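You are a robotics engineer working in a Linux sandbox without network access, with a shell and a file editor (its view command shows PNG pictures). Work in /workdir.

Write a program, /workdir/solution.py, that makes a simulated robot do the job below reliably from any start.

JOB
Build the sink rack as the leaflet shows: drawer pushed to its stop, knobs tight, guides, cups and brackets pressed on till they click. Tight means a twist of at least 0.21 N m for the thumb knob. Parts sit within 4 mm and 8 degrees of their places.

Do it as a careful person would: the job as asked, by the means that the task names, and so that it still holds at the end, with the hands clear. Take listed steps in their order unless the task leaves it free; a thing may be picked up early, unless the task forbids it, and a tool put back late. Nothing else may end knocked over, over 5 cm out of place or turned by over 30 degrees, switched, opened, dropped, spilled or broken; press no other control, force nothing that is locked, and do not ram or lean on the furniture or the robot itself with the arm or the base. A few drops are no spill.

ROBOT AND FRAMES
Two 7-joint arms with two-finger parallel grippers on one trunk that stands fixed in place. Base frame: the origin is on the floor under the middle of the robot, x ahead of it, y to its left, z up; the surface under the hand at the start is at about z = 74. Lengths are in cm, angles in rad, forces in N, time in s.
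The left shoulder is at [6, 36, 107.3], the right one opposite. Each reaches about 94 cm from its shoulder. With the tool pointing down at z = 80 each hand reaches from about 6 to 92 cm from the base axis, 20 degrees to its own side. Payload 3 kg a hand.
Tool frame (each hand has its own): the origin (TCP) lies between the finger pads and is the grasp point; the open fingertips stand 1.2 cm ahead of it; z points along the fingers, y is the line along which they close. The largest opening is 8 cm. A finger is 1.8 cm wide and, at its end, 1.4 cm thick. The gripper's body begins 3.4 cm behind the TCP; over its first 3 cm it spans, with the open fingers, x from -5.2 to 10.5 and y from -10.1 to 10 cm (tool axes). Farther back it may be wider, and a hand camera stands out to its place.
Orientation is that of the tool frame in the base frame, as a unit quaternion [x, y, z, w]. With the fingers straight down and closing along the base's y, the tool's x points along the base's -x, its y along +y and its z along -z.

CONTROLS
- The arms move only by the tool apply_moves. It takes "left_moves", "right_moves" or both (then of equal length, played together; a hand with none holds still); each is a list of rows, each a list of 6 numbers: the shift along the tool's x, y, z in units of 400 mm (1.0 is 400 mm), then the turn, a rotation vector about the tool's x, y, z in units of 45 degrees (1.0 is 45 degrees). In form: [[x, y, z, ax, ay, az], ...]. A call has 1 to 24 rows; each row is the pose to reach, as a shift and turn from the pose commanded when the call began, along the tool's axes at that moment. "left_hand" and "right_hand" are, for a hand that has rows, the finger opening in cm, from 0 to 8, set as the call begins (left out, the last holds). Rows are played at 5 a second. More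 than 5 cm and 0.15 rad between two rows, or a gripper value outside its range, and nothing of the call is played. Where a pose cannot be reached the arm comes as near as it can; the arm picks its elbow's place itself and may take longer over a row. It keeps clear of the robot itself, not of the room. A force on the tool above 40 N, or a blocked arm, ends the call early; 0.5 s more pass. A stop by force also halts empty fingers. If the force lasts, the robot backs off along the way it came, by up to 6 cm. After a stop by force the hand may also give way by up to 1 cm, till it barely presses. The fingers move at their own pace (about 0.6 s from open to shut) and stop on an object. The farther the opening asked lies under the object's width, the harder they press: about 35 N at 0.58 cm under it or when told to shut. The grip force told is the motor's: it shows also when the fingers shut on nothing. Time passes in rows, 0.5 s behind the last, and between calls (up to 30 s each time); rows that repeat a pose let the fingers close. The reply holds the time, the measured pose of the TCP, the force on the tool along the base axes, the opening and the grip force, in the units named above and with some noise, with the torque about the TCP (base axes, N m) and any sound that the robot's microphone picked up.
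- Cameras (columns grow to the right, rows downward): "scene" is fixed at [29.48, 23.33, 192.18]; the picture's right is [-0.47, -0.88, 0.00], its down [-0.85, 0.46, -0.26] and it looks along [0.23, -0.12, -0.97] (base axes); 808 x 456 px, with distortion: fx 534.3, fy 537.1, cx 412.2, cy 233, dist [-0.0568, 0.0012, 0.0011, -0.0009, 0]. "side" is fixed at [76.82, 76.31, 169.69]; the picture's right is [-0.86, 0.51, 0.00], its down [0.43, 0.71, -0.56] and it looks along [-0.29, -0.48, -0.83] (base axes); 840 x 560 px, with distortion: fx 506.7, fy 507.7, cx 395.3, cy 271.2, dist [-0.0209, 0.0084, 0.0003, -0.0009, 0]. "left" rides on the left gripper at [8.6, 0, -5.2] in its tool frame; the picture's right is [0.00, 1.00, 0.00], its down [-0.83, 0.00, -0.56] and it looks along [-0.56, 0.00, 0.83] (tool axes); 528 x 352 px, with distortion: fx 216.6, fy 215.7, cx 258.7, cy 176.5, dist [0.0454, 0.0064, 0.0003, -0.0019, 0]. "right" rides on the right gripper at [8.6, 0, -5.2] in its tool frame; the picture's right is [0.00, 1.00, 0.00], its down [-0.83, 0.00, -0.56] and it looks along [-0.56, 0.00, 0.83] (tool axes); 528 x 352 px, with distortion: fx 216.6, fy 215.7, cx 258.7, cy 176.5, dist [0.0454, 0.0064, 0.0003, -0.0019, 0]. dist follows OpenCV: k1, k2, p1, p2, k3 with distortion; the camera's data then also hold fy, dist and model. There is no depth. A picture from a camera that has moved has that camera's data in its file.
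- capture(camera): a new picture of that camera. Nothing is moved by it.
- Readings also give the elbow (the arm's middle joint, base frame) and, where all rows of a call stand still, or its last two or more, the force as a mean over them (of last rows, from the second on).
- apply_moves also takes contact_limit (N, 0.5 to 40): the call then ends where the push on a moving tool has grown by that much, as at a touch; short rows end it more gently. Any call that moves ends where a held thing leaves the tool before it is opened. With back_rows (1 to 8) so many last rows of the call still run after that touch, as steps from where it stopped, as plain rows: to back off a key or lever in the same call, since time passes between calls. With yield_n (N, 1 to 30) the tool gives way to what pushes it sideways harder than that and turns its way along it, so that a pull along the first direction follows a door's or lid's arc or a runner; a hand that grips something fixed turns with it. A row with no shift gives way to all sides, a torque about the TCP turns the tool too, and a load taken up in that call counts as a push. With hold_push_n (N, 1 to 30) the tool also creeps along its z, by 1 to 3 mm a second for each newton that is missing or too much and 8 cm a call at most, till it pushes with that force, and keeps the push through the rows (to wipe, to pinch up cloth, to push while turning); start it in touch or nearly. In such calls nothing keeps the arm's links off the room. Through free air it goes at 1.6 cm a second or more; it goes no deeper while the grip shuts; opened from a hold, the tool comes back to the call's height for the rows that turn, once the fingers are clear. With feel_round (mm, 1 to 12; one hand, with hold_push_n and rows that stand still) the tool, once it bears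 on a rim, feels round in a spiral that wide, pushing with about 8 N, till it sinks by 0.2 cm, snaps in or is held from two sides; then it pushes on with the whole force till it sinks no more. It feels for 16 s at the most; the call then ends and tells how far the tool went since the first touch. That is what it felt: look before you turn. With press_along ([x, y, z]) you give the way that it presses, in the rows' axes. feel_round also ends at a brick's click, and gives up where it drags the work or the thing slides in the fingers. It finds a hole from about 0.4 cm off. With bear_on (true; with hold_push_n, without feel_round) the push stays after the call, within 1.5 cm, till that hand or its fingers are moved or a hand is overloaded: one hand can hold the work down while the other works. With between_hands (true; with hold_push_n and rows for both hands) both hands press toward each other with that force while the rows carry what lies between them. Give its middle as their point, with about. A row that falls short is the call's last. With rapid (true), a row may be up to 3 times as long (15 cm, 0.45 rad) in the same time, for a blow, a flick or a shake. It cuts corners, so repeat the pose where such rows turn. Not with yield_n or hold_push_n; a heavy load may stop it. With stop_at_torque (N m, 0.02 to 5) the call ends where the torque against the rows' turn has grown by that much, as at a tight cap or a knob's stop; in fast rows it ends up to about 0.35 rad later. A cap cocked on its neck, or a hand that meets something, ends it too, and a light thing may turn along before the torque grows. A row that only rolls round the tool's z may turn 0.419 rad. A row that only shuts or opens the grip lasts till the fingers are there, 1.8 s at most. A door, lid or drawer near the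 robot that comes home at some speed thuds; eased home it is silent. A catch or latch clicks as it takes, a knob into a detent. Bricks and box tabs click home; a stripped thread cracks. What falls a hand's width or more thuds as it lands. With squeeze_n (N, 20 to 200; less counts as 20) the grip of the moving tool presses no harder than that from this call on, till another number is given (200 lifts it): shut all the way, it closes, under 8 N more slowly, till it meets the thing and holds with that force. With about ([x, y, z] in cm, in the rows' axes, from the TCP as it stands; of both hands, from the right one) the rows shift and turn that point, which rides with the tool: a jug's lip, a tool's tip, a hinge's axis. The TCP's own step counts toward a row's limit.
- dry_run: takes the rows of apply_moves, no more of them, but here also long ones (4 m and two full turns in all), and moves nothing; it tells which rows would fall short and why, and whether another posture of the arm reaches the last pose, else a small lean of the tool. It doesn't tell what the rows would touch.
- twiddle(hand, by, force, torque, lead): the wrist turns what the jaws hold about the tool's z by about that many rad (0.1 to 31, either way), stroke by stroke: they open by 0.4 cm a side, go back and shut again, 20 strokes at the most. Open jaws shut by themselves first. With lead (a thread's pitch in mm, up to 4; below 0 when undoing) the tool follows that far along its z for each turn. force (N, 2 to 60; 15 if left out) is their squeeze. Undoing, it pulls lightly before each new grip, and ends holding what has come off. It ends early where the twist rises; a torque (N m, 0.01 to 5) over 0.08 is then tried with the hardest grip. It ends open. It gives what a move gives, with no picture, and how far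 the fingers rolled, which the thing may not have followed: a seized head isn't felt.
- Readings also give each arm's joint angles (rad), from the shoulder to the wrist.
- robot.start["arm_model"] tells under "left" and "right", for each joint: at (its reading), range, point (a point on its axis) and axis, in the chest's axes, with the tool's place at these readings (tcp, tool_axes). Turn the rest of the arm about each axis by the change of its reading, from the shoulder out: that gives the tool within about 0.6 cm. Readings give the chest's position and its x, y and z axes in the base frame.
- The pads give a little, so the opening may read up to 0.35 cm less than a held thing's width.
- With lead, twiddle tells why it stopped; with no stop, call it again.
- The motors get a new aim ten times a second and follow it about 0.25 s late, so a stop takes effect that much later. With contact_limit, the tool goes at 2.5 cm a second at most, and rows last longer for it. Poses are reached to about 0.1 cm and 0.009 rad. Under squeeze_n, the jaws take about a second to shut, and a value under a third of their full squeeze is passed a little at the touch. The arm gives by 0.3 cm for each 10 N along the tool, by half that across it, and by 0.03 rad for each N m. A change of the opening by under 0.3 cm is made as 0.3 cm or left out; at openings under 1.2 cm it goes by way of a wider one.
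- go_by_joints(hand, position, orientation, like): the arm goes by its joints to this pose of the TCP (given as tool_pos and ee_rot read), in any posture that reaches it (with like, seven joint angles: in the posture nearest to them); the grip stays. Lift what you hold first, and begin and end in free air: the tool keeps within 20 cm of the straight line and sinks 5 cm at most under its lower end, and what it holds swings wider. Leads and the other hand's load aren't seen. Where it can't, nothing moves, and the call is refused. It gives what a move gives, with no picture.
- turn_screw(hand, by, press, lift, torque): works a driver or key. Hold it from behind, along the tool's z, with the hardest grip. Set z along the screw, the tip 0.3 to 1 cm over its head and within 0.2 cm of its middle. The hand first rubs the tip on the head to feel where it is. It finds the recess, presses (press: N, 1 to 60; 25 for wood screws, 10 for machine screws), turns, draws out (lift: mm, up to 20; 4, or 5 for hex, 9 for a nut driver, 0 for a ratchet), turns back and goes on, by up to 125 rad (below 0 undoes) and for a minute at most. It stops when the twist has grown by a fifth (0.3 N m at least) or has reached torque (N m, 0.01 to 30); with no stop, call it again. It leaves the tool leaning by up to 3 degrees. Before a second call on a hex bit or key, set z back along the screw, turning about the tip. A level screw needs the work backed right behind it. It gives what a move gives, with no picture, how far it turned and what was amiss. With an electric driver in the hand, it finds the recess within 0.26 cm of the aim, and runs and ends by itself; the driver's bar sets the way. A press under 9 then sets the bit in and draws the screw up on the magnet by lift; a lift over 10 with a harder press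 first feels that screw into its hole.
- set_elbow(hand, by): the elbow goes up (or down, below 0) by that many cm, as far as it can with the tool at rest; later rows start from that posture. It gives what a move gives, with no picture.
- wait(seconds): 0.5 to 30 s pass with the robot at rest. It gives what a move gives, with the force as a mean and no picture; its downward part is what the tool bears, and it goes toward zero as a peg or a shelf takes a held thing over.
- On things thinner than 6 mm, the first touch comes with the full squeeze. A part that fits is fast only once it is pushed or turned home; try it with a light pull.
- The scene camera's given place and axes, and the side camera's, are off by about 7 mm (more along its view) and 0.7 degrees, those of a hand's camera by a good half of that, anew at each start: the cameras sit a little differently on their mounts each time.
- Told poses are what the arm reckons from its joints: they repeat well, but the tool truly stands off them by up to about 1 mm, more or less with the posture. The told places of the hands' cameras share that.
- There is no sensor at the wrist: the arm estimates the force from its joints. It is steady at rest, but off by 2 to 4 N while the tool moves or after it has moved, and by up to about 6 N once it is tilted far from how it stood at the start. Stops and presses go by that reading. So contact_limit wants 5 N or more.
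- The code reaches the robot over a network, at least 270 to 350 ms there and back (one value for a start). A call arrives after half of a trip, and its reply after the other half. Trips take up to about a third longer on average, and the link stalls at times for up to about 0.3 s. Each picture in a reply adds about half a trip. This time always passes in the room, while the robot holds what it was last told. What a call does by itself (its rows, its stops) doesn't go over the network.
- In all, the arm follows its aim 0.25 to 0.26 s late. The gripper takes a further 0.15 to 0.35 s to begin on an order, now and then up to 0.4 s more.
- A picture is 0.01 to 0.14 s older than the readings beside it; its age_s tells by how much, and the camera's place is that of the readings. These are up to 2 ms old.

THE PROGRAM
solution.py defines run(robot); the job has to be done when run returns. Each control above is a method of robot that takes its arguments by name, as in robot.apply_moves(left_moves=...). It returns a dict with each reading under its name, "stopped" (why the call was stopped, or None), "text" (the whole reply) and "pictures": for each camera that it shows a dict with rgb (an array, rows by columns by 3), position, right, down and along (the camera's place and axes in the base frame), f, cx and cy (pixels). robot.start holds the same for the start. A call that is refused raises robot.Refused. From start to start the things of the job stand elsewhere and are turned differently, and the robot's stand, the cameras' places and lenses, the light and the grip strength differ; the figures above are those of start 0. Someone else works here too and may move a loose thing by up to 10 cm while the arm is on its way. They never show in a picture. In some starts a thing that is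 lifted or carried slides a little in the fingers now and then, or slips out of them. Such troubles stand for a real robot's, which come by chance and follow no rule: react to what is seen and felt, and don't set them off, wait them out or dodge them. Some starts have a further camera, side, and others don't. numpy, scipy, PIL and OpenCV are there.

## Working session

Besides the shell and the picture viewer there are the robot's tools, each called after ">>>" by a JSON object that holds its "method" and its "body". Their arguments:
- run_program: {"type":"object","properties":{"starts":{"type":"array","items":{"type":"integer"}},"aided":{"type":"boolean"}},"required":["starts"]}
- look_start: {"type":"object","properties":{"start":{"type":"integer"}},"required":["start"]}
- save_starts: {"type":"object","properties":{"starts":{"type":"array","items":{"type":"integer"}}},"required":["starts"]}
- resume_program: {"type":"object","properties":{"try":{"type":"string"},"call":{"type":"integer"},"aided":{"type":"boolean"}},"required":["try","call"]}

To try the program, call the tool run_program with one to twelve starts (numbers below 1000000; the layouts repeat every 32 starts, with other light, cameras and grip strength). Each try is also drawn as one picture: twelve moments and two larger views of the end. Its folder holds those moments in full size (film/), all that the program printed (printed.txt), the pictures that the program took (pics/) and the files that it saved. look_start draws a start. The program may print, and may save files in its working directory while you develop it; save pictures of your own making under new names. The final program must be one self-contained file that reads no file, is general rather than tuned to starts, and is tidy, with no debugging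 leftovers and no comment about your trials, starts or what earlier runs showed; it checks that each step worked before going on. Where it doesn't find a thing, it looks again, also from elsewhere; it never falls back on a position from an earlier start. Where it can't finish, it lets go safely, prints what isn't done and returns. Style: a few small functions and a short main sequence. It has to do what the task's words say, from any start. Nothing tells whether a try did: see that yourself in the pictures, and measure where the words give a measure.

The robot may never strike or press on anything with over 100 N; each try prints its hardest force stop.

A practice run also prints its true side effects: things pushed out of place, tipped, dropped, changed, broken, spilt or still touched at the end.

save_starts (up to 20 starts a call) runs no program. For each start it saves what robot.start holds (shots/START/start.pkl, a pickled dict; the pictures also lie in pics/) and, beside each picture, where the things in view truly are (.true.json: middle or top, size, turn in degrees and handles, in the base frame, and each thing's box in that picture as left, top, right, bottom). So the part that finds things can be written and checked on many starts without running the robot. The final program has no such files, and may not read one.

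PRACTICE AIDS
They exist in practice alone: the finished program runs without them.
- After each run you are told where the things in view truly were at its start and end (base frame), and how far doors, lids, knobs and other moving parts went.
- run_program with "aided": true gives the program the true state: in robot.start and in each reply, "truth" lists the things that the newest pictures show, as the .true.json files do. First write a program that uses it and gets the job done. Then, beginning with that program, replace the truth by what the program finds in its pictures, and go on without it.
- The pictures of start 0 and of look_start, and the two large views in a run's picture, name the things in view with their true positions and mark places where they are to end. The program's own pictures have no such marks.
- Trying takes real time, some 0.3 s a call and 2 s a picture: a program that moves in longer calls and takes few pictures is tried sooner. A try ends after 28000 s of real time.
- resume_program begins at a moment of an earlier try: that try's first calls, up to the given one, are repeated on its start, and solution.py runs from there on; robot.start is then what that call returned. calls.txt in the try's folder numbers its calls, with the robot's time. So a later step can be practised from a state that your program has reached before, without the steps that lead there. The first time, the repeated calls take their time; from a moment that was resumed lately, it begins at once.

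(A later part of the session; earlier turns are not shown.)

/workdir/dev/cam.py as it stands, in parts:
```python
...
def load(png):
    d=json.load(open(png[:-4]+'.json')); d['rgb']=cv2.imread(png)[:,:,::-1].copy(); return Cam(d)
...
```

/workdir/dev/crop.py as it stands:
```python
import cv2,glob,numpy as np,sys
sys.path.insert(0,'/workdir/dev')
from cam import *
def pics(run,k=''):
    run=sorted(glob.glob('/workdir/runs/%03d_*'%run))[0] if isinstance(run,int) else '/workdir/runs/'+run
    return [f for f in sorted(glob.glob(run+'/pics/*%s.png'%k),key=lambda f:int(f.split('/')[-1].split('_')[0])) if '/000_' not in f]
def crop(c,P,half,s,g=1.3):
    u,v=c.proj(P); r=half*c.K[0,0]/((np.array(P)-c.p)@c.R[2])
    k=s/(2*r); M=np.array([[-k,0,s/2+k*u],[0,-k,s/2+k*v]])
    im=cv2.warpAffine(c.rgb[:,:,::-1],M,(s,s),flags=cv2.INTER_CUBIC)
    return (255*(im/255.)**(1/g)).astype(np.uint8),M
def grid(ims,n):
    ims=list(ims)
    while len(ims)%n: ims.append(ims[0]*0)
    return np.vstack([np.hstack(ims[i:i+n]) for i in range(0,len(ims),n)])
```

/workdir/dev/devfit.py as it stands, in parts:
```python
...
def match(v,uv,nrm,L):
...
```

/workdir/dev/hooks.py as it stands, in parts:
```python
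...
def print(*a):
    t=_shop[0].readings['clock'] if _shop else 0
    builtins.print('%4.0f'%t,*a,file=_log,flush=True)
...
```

```bash
cd /workdir/runs; for s in 96 78 76; do echo == $s; grep -n -E "STOP|finds no way|in the way|Trouble|did not|does not|has left|moved" 025_start$s/log.txt | cut -c1-220 | head -30; done; cat ../dev/lg.py ../dev/rs.py ../dev/lib.py ../dev/off.py ../dev/ed.py
```

```text
== 96
198: 971 the other arm is in the way
247:1350 STOP 563 the twist at the wrist rose to the torque asked for
275:1559 STOP 616 the grip shut on nothing
277:1562 the knob does not sit right
282:1626 STOP 637 the grip shut on nothing
284:1629 the knob does not sit right
295:1783 STOP 664 the twist at the wrist rose to the torque asked for
330:2098 STOP 727 the twist at the wrist rose to the torque asked for
369:2456 STOP 810 the twist at the wrist rose to the torque asked for
491:2935 the right arm finds no way
495:2956 the right arm finds no way
499:2977 the right arm finds no way
503:2997 the right arm finds no way
507:3018 the right arm finds no way
511:3038 the right arm finds no way
515:3058 the right arm finds no way
519:3078 the right arm finds no way
530:3121 the other arm is in the way
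534:3139 the other arm is in the way
538:3157 the other arm is in the way
543:3178 the other arm is in the way
544:3178 the other arm is in the way
545:3178 the other arm is in the way
546:3178 the other arm is in the way
547:3178 the other arm is in the way
548:3178 the other arm is in the way
== 78
29: 228 the left arm finds no way
183: 894 the other arm is in the way
227:1239 STOP 496 the twist at the wrist rose to the torque asked for
244:1310 the right arm finds no way
248:1334 the right arm finds no way
252:1358 the right arm finds no way
256:1382 the right arm finds no way
277:1612 STOP 604 the twist at the wrist rose to the torque asked for
311:1895 STOP 665 the twist at the wrist rose to the torque asked for
350:2236 STOP 753 the twist at the wrist rose to the torque asked for
363:2300 the other arm is in the way
527:2860 STOP 1078 stopped in row 4 (right hand): it sank and bears again, or is held from two sides; the commanded pose is now the measured one
536:2890 STOP 1094 stopped in row 4 (right hand): it sank and bears again, or is held from two sides; the commanded pose is now the measured one
== 76
52: 459 the right hand did not get hold of the bracket
108: 824 STOP 339 stopped in row 6 (right hand): the force on the tool passed its limit at 40 N (the readings are from after the stop); the commanded pose is now the me
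119: 866 the guide has moved
125: 908 the guide has moved
133: 971 STOP 393 stopped in row 6 (right hand): the force on the tool passed its limit at 40 N (the readings are from after the stop); the commanded pose is now the me
146:1037 STOP 420 stopped in row 6 (right hand): the force on the tool passed its limit at 40 N (the readings are from after the stop); the commanded pose is now the me
177:1174 STOP 498 stopped in row 4 (left hand): it sank and bears again, or is held from two sides; the commanded pose is now the measured one
317:1910 STOP 780 the twist at the wrist rose to the torque asked for
356:2230 STOP 859 the twist at the wrist rose to the torque asked for
395:2534 STOP 933 the twist at the wrist rose to the torque asked for
430:2803 STOP 995 the twist at the wrist rose to the torque asked for
import sys,glob,re
run,start=sys.argv[1:3]; t0=float(sys.argv[3]) if len(sys.argv)>3 else 0; t1=float(sys.argv[4]) if len(sys.argv)>4 else 1e9; w=int(sys.argv[5]) if len(sys.argv)>5 else 170
on=False
for l in open('/workdir/runs/%03d_start%s/log.txt'%(int(run),start)):
    m=re.match(r'\s*(\d+) ',l)
    if m: on=t0<=float(m.group(1))<=t1
    if on: print(re.sub(r' +',' ',l.rstrip())[:w])
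"""a Shop as it was at a picture of a run"""
from plan import *
def shop_at(run,start,t):
    r=Run(run,start); i=max(k for k,c in enumerate(r.clocks) if c<=t+0.6); st=r.states[i]
    shop=shop_of(r.dir+'/cp_0.pkl'); shop.things=r.things(i)
    for a in shop.arms:
        d=st['arms'][a.side]; R=shop.readings
        R[a.side+'_tool_pos'],R[a.side+'_ee_rot'],R[a.side+'_joint angles'],R[a.side+'_width']=d['pose'][:3,3],Rotation.from_matrix(d['pose'][:3,:3]).as_quat(),d['joints'],d['width']
        a.hold,a.camera_fix,a.load=d['hold'],d['fix'],d['load'] and r.thing(d['load'])
        if a.load: a.grip=min(a.load.kind.grips,key=lambda g:np.abs(g.pose-inv(a.hold)).sum())
    return shop,r
"""loads the src modules into one namespace"""
import glob as _g
for _f in sorted(_g.glob('/workdir/src/[a-z]_*.py')): exec(compile(open(_f).read(),_f,'exec'),globals())
np.set_printoptions(precision=2,suppress=True,linewidth=200)
"""offline views from saved pictures"""
from lib import *
import json,glob,time,pickle
from crop import pics,grid
class FakeArm:
    def __init__(s,side): s.side=side; s.camera_fix=SAME; s.width=8.0; s.other=s; s.pose=SAME; s.load=None
class Far: load=None; width=8.0; pose=shift(0,0,300)
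def load_views(files,width=8.0):
    arms={k:FakeArm(k) for k in('left','right')}; out=[]
    for f in files:
        d=json.load(open(f[:-4]+'.json')); d['rgb']=cv2.imread(f)[:,:,::-1]; a=arms['left' if 'left' in f.split('/')[-1] else 'right']; a.width=width
        a.pose=frame(d['position'],d['along'],np.array(d['down']))@inv(MOUNT); a.other=Far; v=View(a,d); v.name=f; out.append(v)
    return out
def truth(s): 
    T={}
    for f in glob.glob(f'/workdir/shots/{s%32}/pics/*.true.json'):
        for t in json.load(open(f))['things']: T[(t['name'],tuple(t['centre']))]=t
    return list(T.values())
def draw(view,things,s=1.0,g=1.2,mask=False):
    im=cv2.resize(view.rgb[:,:,::-1],None,fx=s,fy=s,interpolation=cv2.INTER_CUBIC); im=(255*(im/255.)**(1/g)).astype(np.uint8)
    if mask: im[cv2.resize(view.free,im.shape[1::-1])==0,2]=160
    for t in things:
        sh=t.kind.shape; i=sh.seen_from(carry(inv(t.pose),view.pose[:3,3])); P=carry(t.pose,sh.points[i]); P=P[view.shows(P)]
        P=P[~view.hidden(P,[o for o in things if o is not t])]
        for u in (view.pixels(P)+0.5)*s-0.5: cv2.circle(im,(int(u[0]*16),int(u[1]*16)),10,(255,255,0),-1,cv2.LINE_AA,4)
    return im
def zoom(view,things,centre,half,size=400,g=1.3):
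    u=view.pixels(np.array(centre,float)); r=half*216/max(3,carry(inv(view.pose),centre)[2]); s=size/2/r
    M=np.array([[s,0,size/2-s*u[0]],[0,s,size/2-s*u[1]]]); im=cv2.warpAffine(view.rgb[:,:,::-1],M,(size,size),flags=cv2.INTER_CUBIC); im=(255*(im/255.)**(1/g)).astype(np.uint8)
    for t in things:
        sh=t.kind.shape; i=sh.seen_from(carry(inv(t.pose),view.pose[:3,3])); P=carry(t.pose,sh.points[i]); P=P[view.shows(P)]
        P=P[~view.hidden(P,[o for o in things if o is not t])]
        for u in view.pixels(P)@M[:,:2].T+M[:,2]: cv2.circle(im,(int(u[0]*16),int(u[1]*16)),14,(255,255,0),-1,cv2.LINE_AA,4)
    return im
class Run:
    """views and states of a try"""
    def __init__(s,run,start=None):
        s.dir=glob.glob('/workdir/runs/%03d_start%s*'%(run,'' if start is None else start))[0] if start is None else '/workdir/runs/%03d_start%d'%(run,start)
        s.states=[]; f=open(s.dir+'/states.pkl','rb')
        try:
            while 1: s.states.append(pickle.load(f))
        except EOFError: pass
        s.files=[p for p in sorted(glob.glob(s.dir+'/pics/*.png'),key=lambda f:int(f.split('/')[-1].split('_')[0])) if '/000_' not in p][-len(s.states):]
        s.arms={k:FakeArm(k) for k in('left','right')}; s.arms['left'].other=s.arms['right']; s.arms['right'].other=s.arms['left']
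        s.calls=[t['calls'] for t in s.states]; s.clocks=[t['clock'] for t in s.states]
        try: s.end=pickle.load(open(s.dir+'/end.pkl','rb'))
        except Exception: s.end=s.states[-1]
    def view(s,i,fix=None):
        st=s.states[i]
        for k,a in s.arms.items():
            d=st['arms'][k]; a.pose,a.width,a.hold=d['pose'],d['width'],d['hold']; a.load=d['load'] and s.thing(d['load']); a.camera_fix=s.end['arms'][k]['fix']
        d=json.load(open(s.files[i][:-4]+'.json')); d['rgb']=cv2.imread(s.files[i])[:,:,::-1]; v=View(s.arms[st['side']],d); v.i=i; v.clock=st['clock']; return v
    def at(s,t0,t1=None): return [s.view(i) for i,c in enumerate(s.clocks) if t0<=c<=(t1 or t0+1)]
    def before(s,t,n): return [s.view(i) for i in [i for i,c in enumerate(s.clocks) if c<=t+0.6][-n:]]
    def thing(s,p): return Thing(globals()[p[0]],p[1].copy(),p[2])
    def things(s,i=None): return [s.thing(p) for p in (s.end if i is None else s.states[i])['things']]
def label(im,text): cv2.putText(im,text,(4,14),0,0.5,(0,0,255),1); return im
def save(ims,n,name='a'): cv2.imwrite('/workdir/v/%s.png'%name,grid(ims,n))

def held(r,i):
    """the loads as known just after picture i"""
    st=r.states[i]; nx=r.states[min(i+1,len(r.states)-1)]; out=[]
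    for k,d in st['arms'].items():
        if d['load']: out.append(Thing(globals()[d['load'][0]],d['pose']@(nx['arms'][k]['hold'] if nx['arms'][k]['load'] else d['hold'])))
    return out
def show(run,start,t0,t1,n=3,s=1.0,name='a',model=True,step=1):
    r=Run(run,start); ims=[]
    for v in r.at(t0,t1)[::step]:
        ims.append(label(draw(v,(r.things(min(v.i+1,len(r.states)-1))+held(r,v.i)) if model else [],s),'%d %s'%(v.clock,v.arm.side)))
    save(ims,n,name); return r
def sub(f,a,b,n=1):
    f='/workdir/src/'+f if '/' not in f else f
    s=open(f).read(); assert a in s,(f,a); open(f,'w').write(s.replace(a,b,n))
def cut(f,a,b,new):
    """replace from marker a up to (not including) marker b"""
    f='/workdir/src/'+f if '/' not in f else f
    s=open(f).read(); i=s.index(a); j=s.index(b,i+1) if b else len(s); open(f,'w').write(s[:i]+new+s[j:])
```

```bash
cd /workdir/dev; python lg.py 25 96 2750 3130 200; echo; python lg.py 25 78 1235 1420 200; cat plan.py | head -60
```

```text
2754 inspect cup [72.3 69.5 76.4] 2 0.88 [0.1 0.3]
2754 pick cup [72.2 69.5 76.3] left [ 0. 3.6 -4.3] 5.6 0.7 5.3 0.0 1.2 [-0. -0.16 -0.99]
2757 front 0.87
2757 shift [0.04 0.24]
2764 clasp left 5.6 5.55 43.3 [-0.2 -0.4 0.6] -0.07
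2767 held left 1 5.55 [0.54 0.33] [-0.11 -0.01 -0.17 0.39 0.03 -0.2 ]
2767 options left inf 5.3 3
2767 meeting 8 5.1 [ 63. -18. 93.] [[-0.42, -0.76, -0.5], [0.28, 0.41, -0.87]]
2785 held left 2 5.55 [0.56 0.56] [-0.14 0.01 -0.16 0.4 0.08 -0.11]
2792 clasp right 1.1 1.05 43.0 [-0.1 0.9 0.7] -0.03
2797 held right 2 1.05 [0.52 0.51] [ 0.06 0.04 0.04 -0.39 0.41 -0.73]
2802 options right 2.9 8.3 28
2814 held right 1 1.05 [0.55 0.54] [-0.1 0. 0.1 -0.01 -0.72 -0.01]
2819 held right 2 1.05 [0.53 0.53] [-0.1 -0. 0.17 0.96 -1.58 0.21]
2823 rack 2 0.44 [ 0.17 0. -0.02 -0.14 -0.04 -0.06]
2827 rack 3 0.43 [ 0. -0.01 -0. -0.06 -0.03 -0.03]
2832 height [0.02 0.04 0.07]
2836 touch [0.35 0.33] [1.9 2. 0.6] ose now lies on the row's line, as far along as the tool got
2836 height [ 0.03 -0.07 0.14]
2839 touch [0.26 0.3 ] [0.3 1.2 0.4] ose now lies on the row's line, as far along as the tool got
2839 height [ 0.07 -0.03 0.05]
2843 touch [0.34 0.39] [1.8 2.3 1.3] ose now lies on the row's line, as far along as the tool got
2843 height [0.07 0.01 0.13]
2847 touch [0.44 0.33] [ 0.4 -0.2 0.6] ose now lies on the row's line, as far along as the tool got
2847 height [-0.01 0.06 0.23]
2850 height [0.09 0. 0.04]
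2854 press 15.0 {}
2857 SOUND heard: snap
2857 press 30 {} heard: snap
2857 height [ 0.22 0.06 -0.13]
2867 rack 2 0.49 [-0. 0.12 0.02 -0.23 0.14 -0.17]
2867 check cup 0.97 5 [-0. 0. 0. 0.06 0.41 -0.12] 0.02 0.4
2870 CHECKPOINT 15 1028
2878 inspect cup [ 50.4 -10.3 76.9] 2 0.91 [0.2 0.4]
2878 pick cup [ 50.2 -10.4 76.9] left [ 0. 3.6 -4.3] 5.6 0.7 4.6 0.2 1.2 [ 0.16 0.01 -0.99]
2888 front 0.77
2888 shift [0.01 0.27]
2895 clasp left 5.6 5.55 42.9 [-0.6 -0.5 2. ] -0.01
2898 held left 1 5.55 [0.67 0.5 ] [-0.1 0.03 -0.21 -0.32 -0.31 -0.6 ]
2898 options left inf 4.4 1
2898 meeting 8 6.9 [67. -6. 99.] [[-0.19, -0.96, -0.2], [0.32, 0.14, -0.94]]
2912 held left 2 5.55 [0.37 0.4 ] [-0.16 -0. -0.03 -0.21 -0.1 0.08]
2919 clasp right 1.1 1.05 42.8 [ 1.3 0.7 -0.1] 0.03
2924 held right 2 1.05 [0.44 0.35] [ 0.11 0.02 -0.1 0.05 -1.39 0.15]
2928 options right 1.5 7.4 28
2935 the right arm finds no way
2946 find rack 3 1.1 1.1 [0.22 0.34]
2946 rack 3 0.57 [-0.01 0. -0.01 0.09 -0.17 0.08]
2946 options right 1.5 7.4 28
2956 the right arm finds no way
2967 find rack 3 1.13 1.13 [0.03 0. ]
2967 rack 3 0.64 [-0. -0.01 -0.01 -0.14 0.05 -0. ]
2967 options right 1.5 7.4 28
2977 the right arm finds no way
2987 find rack 3 1.17 1.17 [0.03 0.02]
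2987 rack 3 0.61 [ 0. -0. -0. -0.02 -0.06 0.01]
2987 options right 1.5 7.4 28
2997 the right arm finds no way
3008 find rack 3 1.22 1.22 [0.02 0.04]
3008 rack 3 0.62 [-0. -0. 0. -0. -0. 0.]
3008 options right 1.5 7.4 28
3018 the right arm finds no way
3028 find rack 3 1.22 1.22 [0.03 0.01]
3028 rack 3 0.61 [-0.01 0. 0.01 0.08 0. -0.01]
3028 options right 1.5 7.4 28
3038 the right arm finds no way
3048 find rack 3 1.19 1.19 [0.02 0.06]
3048 rack 3 0.62 [-0. 0. 0.01 -0.04 0. -0.02]
3048 options right 1.5 7.4 28
3058 the right arm finds no way
3069 find rack 3 1.13 1.13 [0.01 0.04]
3069 rack 3 0.57 [ 0.01 0.01 -0.01 0.11 -0.06 0.04]
3069 options right 1.5 7.4 28
3078 the right arm finds no way
3080 CHECKPOINT 16 1141
3080 put down cup [ 61.1 -11. 80.4]
3089 touch [0.92 0.42] [0.1 0.8 3.2] ose now lies on the row's line, as far along as the tool got
3107 inspect rod [ 42.1 -13. 75.6] 2 0.86 [0.1 0.9]
3107 pick rod [ 42.1 -12.9 75.6] right [ 0. 0.2 -0.7] 0.96 0.7 1.4 0.2 0.56 [-0.26 0.01 -0.97]
3112 front 1.06
3112 shift [0.03 0.08]
3118 clasp right 0.96 0.87 43.0 [1.1 1.3 2.1] 0.05
3121 held right 1 0.87 [0.49 0.43] [ 0.01 0.04 -0.16 -0.35 0.78 -0.01]
3121 options right 0.8 5.4 146
3121 the other arm is in the way

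1239 STOP 496 the twist at the wrist rose to the torque asked for
1239 twiddle fingers rolled: 3.316 | strokes: 4 | stopped: the twist at the wrist rose to the torque asked for [ 0.1 0.01 -0.14] [0.2 0.6 0.2] 4.1 [-0.1 0.35 0.32 2.02 -0.16 0.79 -1.16]
1246 rack 2 0.42 [ 0.04 0.17 -0.06 0.16 0.05 0.39]
1246 check knob 0.67 2 [-0.11 0.12 -0.02 0.96 0.83 0.2 ] 0.13 1.3
1248 CHECKPOINT 9 502
1256 inspect knob [45.3 62.6 75.4] 2 1.02 [0. 0.]
1256 pick knob [45.3 62.6 75.4] left [0.4 0. 1. ] 1.6 0.7 4.8 0.6 0.45 [ 0.02 -0.26 -0.97]
1259 front 1.11
1259 shift [0.02 0.13]
1266 clasp left 1.6 1.5 42.1 [0.3 1.4 1. ] -0.02
1269 held left 1 1.5 [0.44 0.43] [-0.03 -0.01 -0. 0.05 -0.14 0.07]
1269 options left inf 4.2 12
1269 meeting 8 5.8 [ 60. -25. 89.] [[0.74, -0.23, -0.64], [-0.41, 0.83, -0.37]]
1286 held left 2 1.5 [0.38 0.32] [-0.03 -0.01 0. 0.14 0.9 0.16]
1292 clasp right 2.8 2.7 42.2 [ 0.6 -0.6 0. ] -0.0
1297 held right 2 2.7 [0.56 0.58] [ 0.09 -0.02 -0.03 0.83 0.44 0.04]
1301 options right 0.0 6.4 247
1310 the right arm finds no way
1322 find rack 3 1.23 1.23 [0.04 0.12]
1322 rack 3 0.48 [ 0. -0. -0.01 -0.07 -0.1 0. ]
1322 options right 0.0 6.4 247
1334 the right arm finds no way
1346 find rack 3 1.29 1.29 [0.02 0.01]
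1346 rack 3 0.5 [-0.01 -0. 0.01 -0.04 0.01 -0.01]
1346 options right 0.0 6.4 247
1358 the right arm finds no way
1370 find rack 3 1.3 1.3 [0.01 0.03]
1370 rack 3 0.52 [-0. -0. -0.01 -0.07 0.06 -0.01]
1370 options right 0.0 6.4 247
1382 the right arm finds no way
1394 find rack 3 1.24 1.24 [0.01 0.06]
1394 rack 3 0.49 [ 0. -0. -0.01 -0.03 0.02 -0.01]
1394 options right 0.0 6.4 247
1412 held right 1 2.7 [0.65 0.7 ] [-0.08 0.01 0.04 -0.26 0.21 0. ]
1412 rack 1 0.47 [ 0.01 -0.05 0.13 -0.05 -0.06 0.38]
1417 rack 2 0.5 [0. 0.02 0.01 0.04 0.03 0.01]
"""offline planner statistics from cp_0 maps"""
from off import *
import sys,lib
def shop_of(f):
    d=pickle.load(open(f,'rb'))
    class R: start=d['start']
    shop=Shop(R); shop.things=[Thing(globals()[p[0]],p[1].copy(),p[2]) for p in d['things']]; shop.known=True
    shop.table=d['table'] if d['table'].dtype!=np.uint8 else d['table']*20.-10; shop.ground=d['ground'].astype(np.float32)
    return shop
def maps():
    m={}
    for f in sorted(glob.glob('/workdir/runs/*/cp_0.pkl')): m[int(f.split('start')[1].split('/')[0])%32]=f
    return dict(sorted(m.items()))
def play(s,f):
    shop=shop_of(f); out=[]; first=shop_of(f)
    for k,step in enumerate(STEPS):
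        place=place_of(shop,step); tg=costs_to_go(shop,step.kind,place)
        if not shop.loose(step.kind): out.append('%d %s MISSING'%(k,step.kind.name)); shop.things.append(Thing(step.kind,place,True)); continue
        c,thing,arm,grip=best_pick(shop,shop.loose(step.kind),tg)
        if not np.isfinite(tg).any(): out.append('%d %s NOPLACE'%(k,step.kind.name))
        elif c>14:
            t0=min(first.all(step.kind),key=lambda t:np.linalg.norm(t.middle-thing.middle)); c0=best_pick(first,[t0],tg)[0]
            out.append('%d %s %s %.0f (at start %.0f)'%(k,step.kind.name,thing.middle.round(1),c,c0))
        thing.pose=place; thing.fitted=True
    print(s,shop.all(BASE)[0].middle[:2].round(),'; '.join(out),flush=True)
if __name__=='__main__':
    M=maps()
    for s in ([int(a) for a in sys.argv[1:]] or M): play(s,M[s])
```

```bash
cd /workdir/dev; python lg.py 25 76 700 1100 200;  python lg.py 25 96 1360 1790 220
```

```text
 736 gather guide 0.76 [ 45.9 -42. 74.9]
 758 inspect guide [ 45.9 -42. 74.9] 2 0.51 [0.2 5.5]
 773 inspect guide [ 45.7 -41.9 74.8] 2 0.93 [0.1 0.3]
 793 inspect guide [ 45.8 -42. 74.8] 3 0.66 [1.000e-01 1.798e+02]
 808 inspect guide [ 45.8 -42. 74.9] 2 0.78 [0. 0.3]
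 808 drag guide [ 45.8 -42. 74.9] [2. 0. 0.] [ 0. -0. -1.]
 816 front 0.64
 816 shift [0.02 0.27]
 822 touch [0.56 0.38] [-0.3 1.2 -0.5] ose now lies on the row's line, as far along as the tool got
 824 STOP 339 stopped in row 6 (right hand): the force on the tool passed its limit at 40 N (the readings are from after the stop); the commanded pose is now the me
 824 press 7 {} stops so far: 1, the hardest at 40 N | stopped in row 6 (right hand): the force on the tool passed its limit at 40 N (the readings are from after the stop)
 832 inspect guide [ 46.2 -41.9 74.9] 2 0.75 [0.3 0.4]
 832 drag guide [ 45.8 -42. 74.9] [1. 1.7 0. ] [-0. 0. -1.]
 842 front 0.63
 842 shift [0.01 0.31]
 849 touch [0.57 0.25] [-1.1 0.1 0.4] ose now lies on the row's line, as far along as the tool got
 851 press 7 {} stops so far: 1, the hardest at 40 N
 859 inspect guide [ 46.8 -40.4 74.9] 2 0.85 [1. 1.]
 859 drag guide [ 46.3 -41.3 74.9] [0.5 1.9 0. ] [ 0. 0. -1.]
 866 front 0.34
 866 the guide has moved
 879 find rack 3 1.31 1.31 [0.01 0.03]
 879 rack 3 0.55 [-0. 0.01 -0.08 0.05 0.1 0.01]
 898 inspect guide [ 46.3 -41.3 74.9] 2 0.72 [0. 0.1]
 898 drag guide [ 46.3 -41.3 74.9] [1. 1.7 0. ] [ 0. -0. -1.]
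 908 front 0.28
 908 the guide has moved
 928 find rack 3 1.34 1.34 [0.01 0.04]
 928 rack 3 0.53 [ 0. 0. 0.03 0.04 -0.04 0. ]
 947 inspect guide [ 46.3 -41.3 74.9] 2 0.74 [0. 0.]
 947 drag guide [ 46.3 -41.2 74.9] [1. 1.7 0. ] [ 0. 0. -1.]
 962 front 0.59
 962 shift [0.03 0.05]
 969 touch [0.59 0.17] [-0.6 2. -0.6] ose now lies on the row's line, as far along as the tool got
 971 STOP 393 stopped in row 6 (right hand): the force on the tool passed its limit at 40 N (the readings are from after the stop); the commanded pose is now the me
 971 press 7 {} stops so far: 2, the hardest at 40 N | stopped in row 6 (right hand): the force on the tool passed its limit at 40 N (the readings are from after the stop)
 984 inspect guide [ 46.6 -41. 74.8] 2 0.75 [0.2 0.2]
 984 drag guide [ 46.5 -41.1 74.9] [-1. 1.7 0. ] [-0. 0. -1.]
1000 front 0.75
1000 shift [0.02 0.15]
1007 touch [0.56 0.22] [-0.1 1.4 -0.7] ose now lies on the row's line, as far along as the tool got
1009 press 7 {} stops so far: 2, the hardest at 40 N
1022 inspect guide [ 45.7 -39.6 74.9] 2 0.81 [0.8 0.2]
1022 drag guide [ 46.2 -40.2 74.8] [ 1. -1.7 0. ] [-0. 0. -1.]
1029 front 0.95
1029 shift [0.02 0.15]
1035 touch [0.57 0.11] [-0.5 1.5 -0.4] ose now lies on the row's line, as far along as the tool got
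1037 STOP 420 stopped in row 6 (right hand): the force on the tool passed its limit at 40 N (the readings are from after the stop); the commanded pose is now the me
1037 press 7 {} stops so far: 3, the hardest at 40 N | stopped in row 6 (right hand): the force on the tool passed its limit at 40 N (the readings are from after the stop)
1047 inspect guide [ 46.3 -40.3 74.8] 2 0.93 [0.1 0.6]
1047 pick guide [ 46.2 -40.3 74.9] right [-0.9 0. 1. ] 7.6 0.7 19.7 8.0 0.45 [ 0. -0. -1.]
1056 front 0.53
1056 shift [0.02 0.44]
1063 clasp right 7.6 7.52 34.2 [-0.3 1.1 -0.9] 0.0
1066 held right 1 7.52 [0.53 0.53] [-0.16 -0. 0.05 -0.11 2.89 0.04]
1066 options right inf 11.0 30
1066 meeting 8 7.1 [62. 16. 91.] [[0.07, 1.0, 0.06], [-0.07, -1.0, -0.06]]
1081 held right 2 7.52 [0.53 0.5 ] [-0.13 -0.01 0.03 -0.22 3.24 -0.25]
1088 clasp left 2 1.9 33.8 [-2.9 3.5 -1.1] 0.0
1092 held left 2 1.9 [0.37 0.38] [-0.03 0.01 -0.01 -0.09 0.35 -0.2 ]
1096 options left inf 8.0 91
1096 meeting 8 4.4 [65. 27. 86.] [[-0.46, -0.42, -0.78], [-0.21, 0.91, -0.36]]
1367 inspect knob [43. 54.8 75.8] 2 1.09 [0.1 0.1]
1367 pick knob [42.9 54.8 75.8] left [0.5 0. 3.1] 2.8 0.7 6.9 1.8 0.45 [ 0.2 -0.46 -0.87]
1370 front 1.34
1370 shift [0.03 0.23]
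1376 clasp left 2.8 2.64 43.2 [ 0.2 -0.8 1.9] -0.04
1380 held left 1 2.64 [0.58 0.58] [ 0. -0.02 -0.05 0.05 -0.37 -0.07]
1380 options left inf 5.0 4
1380 meeting 8 6.4 [70. -9. 90.] [[0.35, -0.58, -0.73], [0.19, 0.98, -0.01]]
1393 held left 2 2.64 [0.38 0.41] [ 0.04 -0.02 -0.07 0.06 -0.17 -0.07]
1400 clasp right 2.8 2.67 42.3 [-4. 1.7 2.2] -0.07
1405 held right 2 2.67 [0.41 0.42] [-0.07 0.04 0.01 -0.59 -0.1 0.03]
1409 options right 0.0 6.5 248
1422 held right 1 2.67 [0.68 0.64] [-0.04 -0.01 -0. 0.27 0.42 0.01]
1422 rack 1 0.46 [-0.13 -0.26 0.03 -0.03 0.05 -0.16]
1426 rack 2 0.44 [-0.02 0.01 0.02 0.01 0.18 -0.11]
1432 touch [0.8 0.3] [1.1 1.5 1. ] ose now lies on the row's line, as far along as the tool got
1432 height [-0.02 0.05 0.6 ]
1450 twiddle fingers rolled: 3.107 | strokes: 3 [-0.23 0.29 -0.18] [ 0.4 1.4 -1.7] 4.2 [ 0.58 0.62 0.09 1.57 -0.08 0.95 0.08]
1450 rack 1 0.44 [-0. 0.12 0.03 0.03 0.05 0.3 ]
1450 knob [ 0.08 -0.18 3.96]
1493 twiddle fingers rolled: 10.001 | strokes: 5 [-0.14 0.28 0. ] [ 1. 1.2 -0.4] 4.23 [ 0.6 0.62 0.07 1.58 -0.04 0.94 0.64]
1493 rack 1 0.32 [-0. -0.01 0. 0. -0.01 -0.24]
1493 knob [ 0.11 -0.15 3.73]
1559 STOP 616 the grip shut on nothing
1559 twiddle fingers rolled: 11.153 | strokes: 5 | stopped: the grip shut on nothing [-0.22 0.19 0.04] [-1.4 1. 0.2] 0.0 [ 0.52 0.61 0.15 1.59 -0.1 0.96 0.33]
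1562 the knob does not sit right
1578 find rack 3 1.27 1.27 [0.53 2.51]
1578 rack 3 0.55 [ 0.03 -0. -0.06 -0.01 -0.1 -0. ]
1591 on stud 0.82 [ 0.11 -0.06 0.1 ]
1606 clasp right 2.8 2.64 43.2 [-0.2 0.9 1.3] -0.04
1626 STOP 637 the grip shut on nothing
1626 twiddle fingers rolled: 0.716 | strokes: 1 | stopped: the grip shut on nothing [-0.45 0.33 -0.22] [-0.8 4. -0.4] 0.0 [ 0.75 0.65 -0.13 1.52 0.1 0.99 0.29]
1629 the knob does not sit right
1645 find rack 3 1.38 1.38 [0.45 2.53]
1645 rack 3 0.62 [ 0.01 -0. -0.03 0.03 -0.04 0.01]
1658 on stud 0.72 [ 0.07 -0.04 0.13]
1674 clasp right 2.8 2.64 42.9 [-0.3 2.1 -0.5] 0.01
1714 twiddle fingers rolled: 3.107 | strokes: 5 [-0.26 0.47 0.09] [ 1.6 1.5 -0.3] 4.2 [ 0.95 0.77 -0.43 1.38 0.36 1.06 0.97]
1714 rack 1 0.32 [-0.1 0.39 0.05 -0. -0.09 1.92]
1714 knob [0.22 0.1 3.67]
1757 twiddle fingers rolled: 10.001 | strokes: 4 [-0.05 0.71 -0.14] [ 2.3 1.6 -0.1] 4.23 [ 0.81 0.72 -0.23 1.42 0.18 1.01 1.65]
1757 rack 1 0.24 [ 0.04 0.03 -0.02 -0.08 -0.07 -0.07]
1757 knob [ 0.21 -0.1 3.79]
1783 STOP 664 the twist at the wrist rose to the torque asked for
1783 twiddle fingers rolled: 0.471 | strokes: 2 | stopped: the twist at the wrist rose to the torque asked for [-0.27 0.21 0.02] [-0.6 1.4 -0.2] 4.23 [ 0.33 0.76 0.42 1.39 -0.32 1.06 -1.7 ]
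1790 rack 2 0.31 [-0.03 -0.05 0.01 0.03 0.09 0.08]
1790 check knob 0.72 2 [ 0.1 -0.06 -0.03 0.69 1.45 0.44] 0.17 1.6
```

```bash
cd /workdir/runs; awk '$2>2860 && $2<2960' 025_start96/trace.txt | grep right | cut -c1-200; echo; awk '$2>1240 && $2<1415' 025_start78/trace.txt | grep right | cut -c1-200; python -c "
import pickle;d=pickle.load(open('025_start96/cp_0.pkl','rb'));print(d['start']['arm_model']['right']['range'])"
```

```text
1023 2861.3 apply_moves right 4 [63.24, 22.0, 92.49] [0.759, -0.641, -0.096, -0.07] [1.094, 1.176, -0.808, 0.826, 0.988, 1.302, -1.272] [-0.3, 1.5, -0.9] 1.65
1024 2862.8 apply_moves right 2 [63.66, 21.32, 97.53] [0.757, -0.64, -0.1, -0.08] [1.087, 1.1, -0.808, 0.834, 0.958, 1.342, -1.271] [-0.1, 0.0, -0.4] 1.65
1026 2867.4 apply_moves right 16 [63.9, 23.07, 97.83] [0.958, 0.258, 0.121, -0.035] [1.194, 1.059, -0.775, 0.942, 0.665, 1.101, -3.087] [-0.3, 0.9, -1.6] 8.01
1029 2873.7 apply_moves right 16 [49.57, -10.79, 83.43] [0.966, 0.259, 0.001, 0.002] [1.304, 0.417, -0.723, 2.358, 0.553, 0.527, -3.529] [0.3, 2.2, 0.2] 8.01
1031 2877.6 apply_moves right 13 [50.51, -11.87, 82.94] [0.859, -0.497, -0.104, -0.06] [1.299, 0.497, -0.822, 2.286, 0.96, 0.757, -2.354] [0.0, 1.3, -1.3] 8.01
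1033 2883.3 apply_moves right 17 [40.06, -52.26, 112.0] [-0.001, 1.0, 0.0, 0.001] [1.778, 0.801, -2.403, 2.463, 0.518, 1.36, -0.918] [-0.6, 2.6, -1.2] 8.01
1043 2908.3 apply_moves right 21 [61.19, -12.28, 115.3] [0.979, -0.11, 0.151, -0.086] [2.349, 0.164, -1.991, 2.039, 0.215, 0.829, -2.656] [-0.7, 1.5, 0.6] 8.01
1044 2909.4 apply_moves right 1 [61.17, -12.25, 115.16] [0.978, -0.113, 0.152, -0.087] [2.349, 0.166, -1.991, 2.042, 0.218, 0.824, -2.653] [0.1, 1.2, 0.2] 8.01
1046 2912.0 apply_moves right 3 [63.41, -11.3, 108.58] [0.979, -0.109, 0.151, -0.087] [2.396, -0.155, -1.96, 2.063, -0.227, 0.677, -2.361] [0.2, 2.9, 0.3] 8.01
1049 2915.1 apply_moves right 3 [64.34, -10.84, 105.92] [0.979, -0.105, 0.15, -0.088] [2.485, -0.264, -2.037, 2.047, -0.379, 0.649, -2.271] [1.2, 0.9, 0.8] 2.49
1050 2917.3 apply_moves right 7 [65.2, -10.48, 103.21] [0.979, -0.108, 0.152, -0.082] [2.543, -0.36, -2.086, 2.03, -0.534, 0.635, -2.159] [0.9, 0.2, 0.2] 2.49
1051 2919.2 apply_moves right 3 [65.19, -10.46, 103.21] [0.979, -0.108, 0.152, -0.084] [2.543, -0.36, -2.084, 2.03, -0.532, 0.634, -2.159] [1.3, 0.7, -0.1] 1.05
1060 2933.9 apply_moves right 3 [65.23, -10.55, 116.01] [0.979, -0.108, 0.151, -0.083] [2.358, -0.201, -1.874, 1.857, -0.271, 0.888, -2.342] [-0.4, 0.2, -0.8] 1.05
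1061 2933.9 go_by_joints right 0 [65.23, -10.55, 116.01] [0.979, -0.108, 0.151, -0.083] [2.358, -0.201, -1.874, 1.857, -0.271, 0.888, -2.342] [-0.4, 0.2, -0.8] 1.05
1062 2935.4 apply_moves right 1 [65.19, -10.45, 115.98] [0.979, -0.108, 0.152, -0.083] [2.36, -0.201, -1.874, 1.859, -0.272, 0.887, -2.34] [-0.8, 0.1, -0.7] 1.05
1063 2935.4 go_by_joints right 0 [65.19, -10.45, 115.98] [0.979, -0.108, 0.152, -0.083] [2.36, -0.201, -1.874, 1.859, -0.272, 0.887, -2.34] [-0.8, 0.1, -0.7] 1.05
1071 2954.7 apply_moves right 1 [65.19, -10.43, 115.98] [0.979, -0.108, 0.152, -0.083] [2.358, -0.202, -1.874, 1.859, -0.274, 0.887, -2.339] [-1.4, 0.8, -0.5] 1.05
1072 2954.7 go_by_joints right 0 [65.19, -10.43, 115.98] [0.979, -0.108, 0.152, -0.083] [2.358, -0.202, -1.874, 1.859, -0.274, 0.887, -2.339] [-1.4, 0.8, -0.5] 1.05
1073 2956.1 apply_moves right 1 [65.24, -10.54, 116.07] [0.979, -0.108, 0.152, -0.083] [2.356, -0.201, -1.873, 1.857, -0.272, 0.89, -2.34] [-1.2, 1.3, -0.9] 1.05
1074 2956.1 go_by_joints right 0 [65.24, -10.54, 116.07] [0.979, -0.108, 0.152, -0.083] [2.356, -0.201, -1.873, 1.857, -0.272, 0.89, -2.34] [-1.2, 1.3, -0.9] 1.05

515 1273.5 apply_moves right 11 [59.21, -32.82, 94.8] [-0.021, 0.768, 0.587, 0.255] [1.559, -1.131, -1.778, 2.395, 0.644, 0.515, -1.059] [-0.7, -0.7, 0.0] 7.97
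519 1285.5 apply_moves right 3 [61.81, -26.36, 93.6] [-0.022, 0.768, 0.588, 0.255] [1.745, -1.218, -1.784, 2.344, 0.702, 0.358, -1.11] [0.1, -0.9, -0.2] 7.97
522 1288.2 apply_moves right 3 [62.88, -23.48, 93.01] [-0.021, 0.766, 0.59, 0.255] [1.829, -1.272, -1.787, 2.311, 0.714, 0.295, -1.127] [-0.2, -0.5, -0.2] 4.17
523 1290.5 apply_moves right 7 [64.04, -20.92, 92.63] [-0.018, 0.764, 0.593, 0.254] [1.904, -1.319, -1.785, 2.269, 0.721, 0.244, -1.136] [1.4, -0.6, -0.5] 4.17
524 1292.3 apply_moves right 3 [64.04, -20.92, 92.62] [-0.019, 0.763, 0.594, 0.255] [1.902, -1.323, -1.785, 2.271, 0.719, 0.244, -1.14] [0.6, -0.6, 0.0] 2.7
533 1308.3 apply_moves right 6 [64.0, -21.03, 116.04] [-0.019, 0.763, 0.593, 0.255] [1.702, -0.941, -1.377, 2.264, 0.808, 0.387, -0.714] [-0.6, -0.5, -1.4] 2.7
534 1308.3 go_by_joints right 0 [64.0, -21.03, 116.04] [-0.019, 0.763, 0.593, 0.255] [1.702, -0.941, -1.377, 2.264, 0.808, 0.387, -0.714] [-0.6, -0.5, -1.4] 2.7
535 1309.8 apply_moves right 1 [63.98, -20.99, 116.0] [-0.019, 0.763, 0.594, 0.255] [1.702, -0.942, -1.379, 2.264, 0.81, 0.387, -0.716] [-0.2, 0.2, -0.9] 2.7
536 1309.8 go_by_joints right 0 [63.98, -20.99, 116.0] [-0.019, 0.763, 0.594, 0.255] [1.702, -0.942, -1.379, 2.264, 0.81, 0.387, -0.716] [-0.2, 0.2, -0.9] 2.7
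545 1332.5 apply_moves right 1 [63.99, -20.93, 116.07] [-0.019, 0.763, 0.594, 0.255] [1.703, -0.941, -1.377, 2.262, 0.81, 0.387, -0.714] [0.6, 0.1, -0.4] 2.7
546 1332.5 go_by_joints right 0 [63.99, -20.93, 116.07] [-0.019, 0.763, 0.594, 0.255] [1.703, -0.941, -1.377, 2.262, 0.81, 0.387, -0.714] [0.6, 0.1, -0.4] 2.7
547 1334.0 apply_moves right 1 [63.99, -20.93, 116.07] [-0.019, 0.763, 0.594, 0.255] [1.703, -0.941, -1.377, 2.262, 0.81, 0.387, -0.714] [0.6, 0.0, -0.3] 2.7
548 1334.0 go_by_joints right 0 [63.99, -20.93, 116.07] [-0.019, 0.763, 0.594, 0.255] [1.703, -0.941, -1.377, 2.262, 0.81, 0.387, -0.714] [0.6, 0.0, -0.3] 2.7
557 1356.8 apply_moves right 1 [64.01, -20.95, 116.04] [-0.019, 0.763, 0.594, 0.255] [1.703, -0.941, -1.379, 2.262, 0.808, 0.387, -0.714] [0.3, 0.2, -0.7] 2.7
558 1356.8 go_by_joints right 0 [64.01, -20.95, 116.04] [-0.019, 0.763, 0.594, 0.255] [1.703, -0.941, -1.379, 2.262, 0.808, 0.387, -0.714] [0.3, 0.2, -0.7] 2.7
559 1358.3 apply_moves right 1 [64.01, -20.95, 116.04] [-0.019, 0.763, 0.594, 0.255] [1.703, -0.941, -1.379, 2.262, 0.808, 0.387, -0.714] [0.3, 0.1, -0.5] 2.7
560 1358.3 go_by_joints right 0 [64.01, -20.95, 116.04] [-0.019, 0.763, 0.594, 0.255] [1.703, -0.941, -1.379, 2.262, 0.808, 0.387, -0.714] [0.3, 0.1, -0.5] 2.7
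569 1380.6 apply_moves right 1 [64.02, -20.95, 116.03] [-0.019, 0.763, 0.594, 0.255] [1.703, -0.941, -1.379, 2.262, 0.808, 0.387, -0.714] [0.6, 0.2, -1.7] 2.7
570 1380.6 go_by_joints right 0 [64.02, -20.95, 116.03] [-0.019, 0.763, 0.594, 0.255] [1.703, -0.941, -1.379, 2.262, 0.808, 0.387, -0.714] [0.6, 0.2, -1.7] 2.7
571 1382.0 apply_moves right 1 [64.02, -20.95, 116.03] [-0.019, 0.763, 0.594, 0.255] [1.703, -0.941, -1.379, 2.262, 0.808, 0.387, -0.714] [0.7, 0.3, -1.7] 2.7
572 1382.0 go_by_joints right 0 [64.02, -20.95, 116.03] [-0.019, 0.763, 0.594, 0.255] [1.703, -0.941, -1.379, 2.262, 0.808, 0.387, -0.714] [0.7, 0.3, -1.7] 2.7
581 1404.2 apply_moves right 1 [64.02, -20.95, 116.03] [-0.019, 0.763, 0.594, 0.255] [1.703, -0.942, -1.379, 2.262, 0.808, 0.387, -0.714] [-0.4, -0.2, -1.1] 2.7
582 1409.7 go_by_joints right 0 [68.08, 1.75, 116.06] [0.764, -0.645, -0.011, 0.004] [0.538, 0.677, 0.007, 0.845, 0.014, 1.635, -1.194] [1.2, 1.0, -1.5] 2.7
583 1412.5 apply_moves right 10 [68.23, 1.68, 97.53] [0.763, -0.646, -0.006, 0.004] [0.527, 0.661, 0.023, 1.349, -0.005, 1.143, -1.192] [1.7, 1.1, -0.6] 2.7
585 1414.4 apply_moves right 1 [68.22, 1.83, 97.14] [0.767, -0.642, -0.009, 0.002] [0.524, 0.667, 0.026, 1.351, -0.002, 1.133, -1.203] [0.1, 2.2, 0.5] 2.7
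[[-2.86234, 2.86234], [-1.72788, 1.72788], [-2.86234, 2.86234], [0.10472, 3.03687], [-2.86234, 2.86234], [-0.57596, 3.12414], [-3.64774, 2.07694]]
```

```bash
cd /workdir/runs; grep -h go_by_joints 025_start78/calls.txt | cut -c1-420 | head -12; cat > /tmp/gbj.py <<'E'
import glob,re,ast,numpy as np
for f in sorted(glob.glob('/workdir/runs/02[345]_*/trace.txt')):
    last={}
    for l in open(f):
        m=re.match(r'(\d+) ([\d.]+) (\w+) (\w+) (\d+) (\[.*?\]) (\[.*?\]) (\[.*?\])',l)
        if not m: continue
        n,t,name,side,_,p,q,j=m.groups(); p=np.array(ast.literal_eval(p)); j=np.array(ast.literal_eval(j))
        if name=='go_by_joints' and side in last:
            ok=np.abs(j-last[side][1]).max()>0.05
            print(f.split('/')[-2],t,side,'OK ' if ok else 'REF',last[side][0].round(),last[side][1].round(1),p.round() if ok else '',j.round(1) if ok else '')
        last[side]=(p,j)
E
python /tmp/gbj.py > /tmp/gbj.txt; grep -c OK /tmp/gbj.txt; grep -c REF /tmp/gbj.txt; grep REF /tmp/gbj.txt | awk '{k=$1 $3 $6 $7; if(!(k in s)){s[k]=1;print}}' | cut -c1-150; grep OK /tmp/gbj.txt | shuf -n 25 --random-source=/tmp/gbj.txt | cut -c1-190
```

```text
233 538.5 s go_by_joints
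335 742.8 s go_by_joints
574 1409.7 s go_by_joints
607 1636.5 s go_by_joints
682 1949.0 s go_by_joints
686 1958.2 s go_by_joints
750 2245.3 s go_by_joints
759 2272.0 s go_by_joints
866 2477.3 s go_by_joints
139
79
024_start50 2106.5 left REF [ 41.  14. 116.] [-1.6  1.1  2.3  2.5 -0.7  1.1  0.1]  
024_start50 2966.8 left REF [ 31. -24. 116.] [-1.3 -0.4  2.3  1.4  0.3  1.4  1. ]  
024_start51 365.2 right REF [ 40. -52. 116.] [-2.5  0.9  2.4  2.4 -0.6  1.5  0.1]  
024_start70 914.2 right REF [ 54.  -8. 116.] [ 2.  -1.2 -1.3  2.2 -0.7  0.9 -0.6]  
025_start48 2457.0 left REF [ 40.  52. 116.] [-2.5  0.9  2.4  2.4 -0.6  1.5  0.1]  
025_start48 2524.7 left REF [ 78.  14. 115.] [-2.7 -1.   2.3  0.4  0.7  1.8 -1.5]  
025_start48 2569.9 right REF [ 77.   5. 102.] [ 0.3  1.2  0.8  0.5 -0.6  1.4 -0.9]  
025_start48 2635.3 right REF [ 76.   5. 106.] [ 0.3  1.1  0.5  0.5 -0.2  1.4 -0.9]  
025_start53 686.7 right REF [ 40. -52. 116.] [-2.5  0.9  2.4  2.4 -0.6  1.6  0.2]  
025_start60 2784.9 left REF [ 68.  37. 116.] [-0.4  0.4  0.1  1.5  0.9  1.7  1.8]  
025_start60 3037.4 right REF [ 67.  18. 116.] [ 0.6  0.5  0.1  1.3  0.2  0.8 -1.4]  
025_start78 1308.3 right REF [ 64. -21. 116.] [ 1.7 -0.9 -1.4  2.3  0.8  0.4 -0.7]  
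025_start79 2448.9 left REF [ 72.  15. 116.] [-2.  -0.9  1.7  1.2  0.9  1.7 -1.6]  
025_start79 2538.9 right REF [ 73.   7. 102.] [ 0.5  1.1  0.4  0.4 -0.3  1.6 -1. ]  
025_start96 2933.9 right REF [ 65. -11. 116.] [ 2.4 -0.2 -1.9  1.9 -0.3  0.9 -2.3]  
025_start96 2935.4 right REF [ 65. -10. 116.] [ 2.4 -0.2 -1.9  1.9 -0.3  0.9 -2.3]  
024_start45 471.5 right OK  [ 43. -30. 116.] [-1.9  0.7  2.4  2.3 -0.5  1.7 -0.4] [ 43. -32. 116.] [ 0.4 -0.5 -0.3  2.3  0.   1.5 -2.5]
024_start68 2211.3 left OK  [ 67. -16. 116.] [-1.9 -0.6  2.5  1.3  0.   0.8  1. ] [ 68.  -3. 116.] [ 0.1  0.4  0.3  1.7  1.6  1.2 -2.1]
024_start70 1263.0 left OK  [ 40.  52. 116.] [-2.4  1.   2.3  2.4 -0.7  1.6  0.2] [ 42.  56. 116.] [-0.8 -0.3  0.3  2.1 -0.   1.5 -0.5]
025_start53 2928.2 left OK  [ 40.  52. 116.] [-2.5  0.9  2.4  2.4 -0.6  1.5  0.1] [ 64. -24. 116.] [ 0.5  0.8  0.4  0.8 -0.   1.1 -0.6]
024_start70 2340.5 left OK  [ 56. -20. 116.] [-2.  -1.   2.2  0.4  0.7  1.8 -1.9] [ 40.  52. 116.] [-0.5 -0.6  0.   2.4  0.   1.3 -0.4]
024_start50 1189.7 right OK  [ 33.  32. 115.] [-1.5 -0.8  2.3  0.9  0.6  1.7  1. ] [ 31.  33. 116.] [ 1.1  0.4  0.1  1.3  0.   1.2 -0.4]
024_start51 373.7 right OK  [ 40. -52. 116.] [-2.5  0.9  2.4  2.4 -0.6  1.5  0.1] [ 79.  -6. 116.] [ 0.4  0.8 -0.1  0.7 -0.1  1.4 -2.7]
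024_start70 304.7 right OK  [ 40. -52. 116.] [-2.5  0.9  2.4  2.4 -0.6  1.5  0.1] [ 49. -44. 116.] [-0.3 -0.2  0.1  2.1 -0.   1.6 -0.2]
024_start37 2117.3 right OK  [ 51. -45. 116.] [-0.1 -0.3 -0.1  2.2  0.1  1.3 -0.2] [ 54.  20. 116.] [ 0.7  0.3  0.2  1.8 -1.5  0.7  1.1]
024_start45 2717.9 right OK  [ 47. -16. 116.] [-0.8 -0.7  1.   2.1  0.5  1.4 -0.5] [ 48. -18. 116.] [ 0.8 -0.3 -0.5  2.2  0.1  1.3 -1.7]
024_start70 3055.8 left OK  [ 37.  15. 116.] [ 0.1 -0.8  0.6  2.6 -0.1  1.1 -2. ] [ 58.  18. 116.] [-0.  -0.2  0.4  2.1 -0.2  1.  -2.1]
024_start42 2443.5 right OK  [ 51.  11. 116.] [-1.8 -0.8  2.4  0.8  0.1  2.  -1. ] [ 50.   7. 116.] [ 1.1  0.1 -0.3  1.8 -0.2  1.1  0.9]
024_start70 2980.7 right OK  [ 36.   7. 116.] [-0.4 -0.3  1.2  1.9  0.4  1.4  0.7] [ 49.   7. 116.] [0.6 0.2 0.2 1.6 0.  1.4 0.8]
025_start102 1571.4 right OK  [ 44. -50. 116.] [-2.4  0.9  2.4  2.4 -0.6  1.4 -2.4] [ 45. -22. 116.] [ 0.4 -0.5 -0.   2.3 -0.   1.3 -1.7]
024_start50 1047.8 left OK  [ 46.  36. 116.] [-1.2 -0.8  1.   2.2  0.4  1.6 -1. ] [ 45.  36. 116.] [ 0.  -0.5 -0.   2.4 -0.   1.3 -1.6]
025_start102 850.2 left OK  [ 57.  19. 116.] [-1.4  0.4  1.9  1.9 -0.4  1.4 -1. ] [ 66.   3. 116.] [ 0.3  0.5  0.3  1.2 -0.1  1.5 -3.1]
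025_start102 1802.0 right OK  [ 43.   6. 116.] [-1.2  0.1  2.   2.   0.2  1.2  1.8] [ 59.   6. 116.] [0.5 0.4 0.1 1.4 0.3 1.4 1.6]
025_start79 1795.0 left OK  [ 40.  52. 116.] [-2.5  0.9  2.4  2.4 -0.6  1.6  0.2] [ 48.  19. 116.] [ 0.3 -0.3  0.   2.2  0.   1.3  0.4]
024_start66 2706.6 right OK  [ 45. -14. 116.] [-1.6  0.6  2.3  2.2 -0.4  1.4  0.9] [ 47. -18. 116.] [ 0.7 -0.4 -0.4  2.3  0.1  1.2 -1.2]
024_start66 2345.0 left OK  [ 49. -18. 116.] [ 2.1  0.4 -1.2  1.9 -1.3  0.6  0.7] [ 58.  40. 116.] [-0.4  0.3 -0.1  1.7  1.1  2.1  1.6]
024_start50 335.2 left OK  [ 37.  49. 116.] [ 0.5 -0.9 -0.7  2.4 -0.3  1.5 -1.6] [ 40.  -8. 116.] [ 0.9 -0.   0.   1.8 -0.   1.3 -0.7]
024_start50 241.4 right OK  [ 40. -52. 116.] [ 1.8  0.8 -2.5  2.4  0.5  1.4 -0.9] [ 47. -25. 116.] [ 0.2 -0.4  0.1  2.3  0.   1.3  0.2]
024_start42 2296.9 left OK  [ 40.  52. 116.] [-2.5  0.9  2.3  2.3 -0.6  1.6  0.1] [ 46. -24. 116.] [ 1.   0.6  0.   1.  -0.   1.6 -1.1]
024_start64 251.9 right OK  [ 59.  -9. 116.] [-1.5 -0.3  1.9  1.7  0.3  1.4  0.3] [ 62. -15. 116.] [-0.   0.1  0.3  1.8  0.2  1.2 -1.3]
025_start102 1291.3 right OK  [ 54. -30. 116.] [-1.3 -0.3  1.2  1.9  0.4  1.7  0.4] [ 70. -30. 116.] [-0.1  0.5  0.3  1.1  0.1  1.8  0.6]
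```

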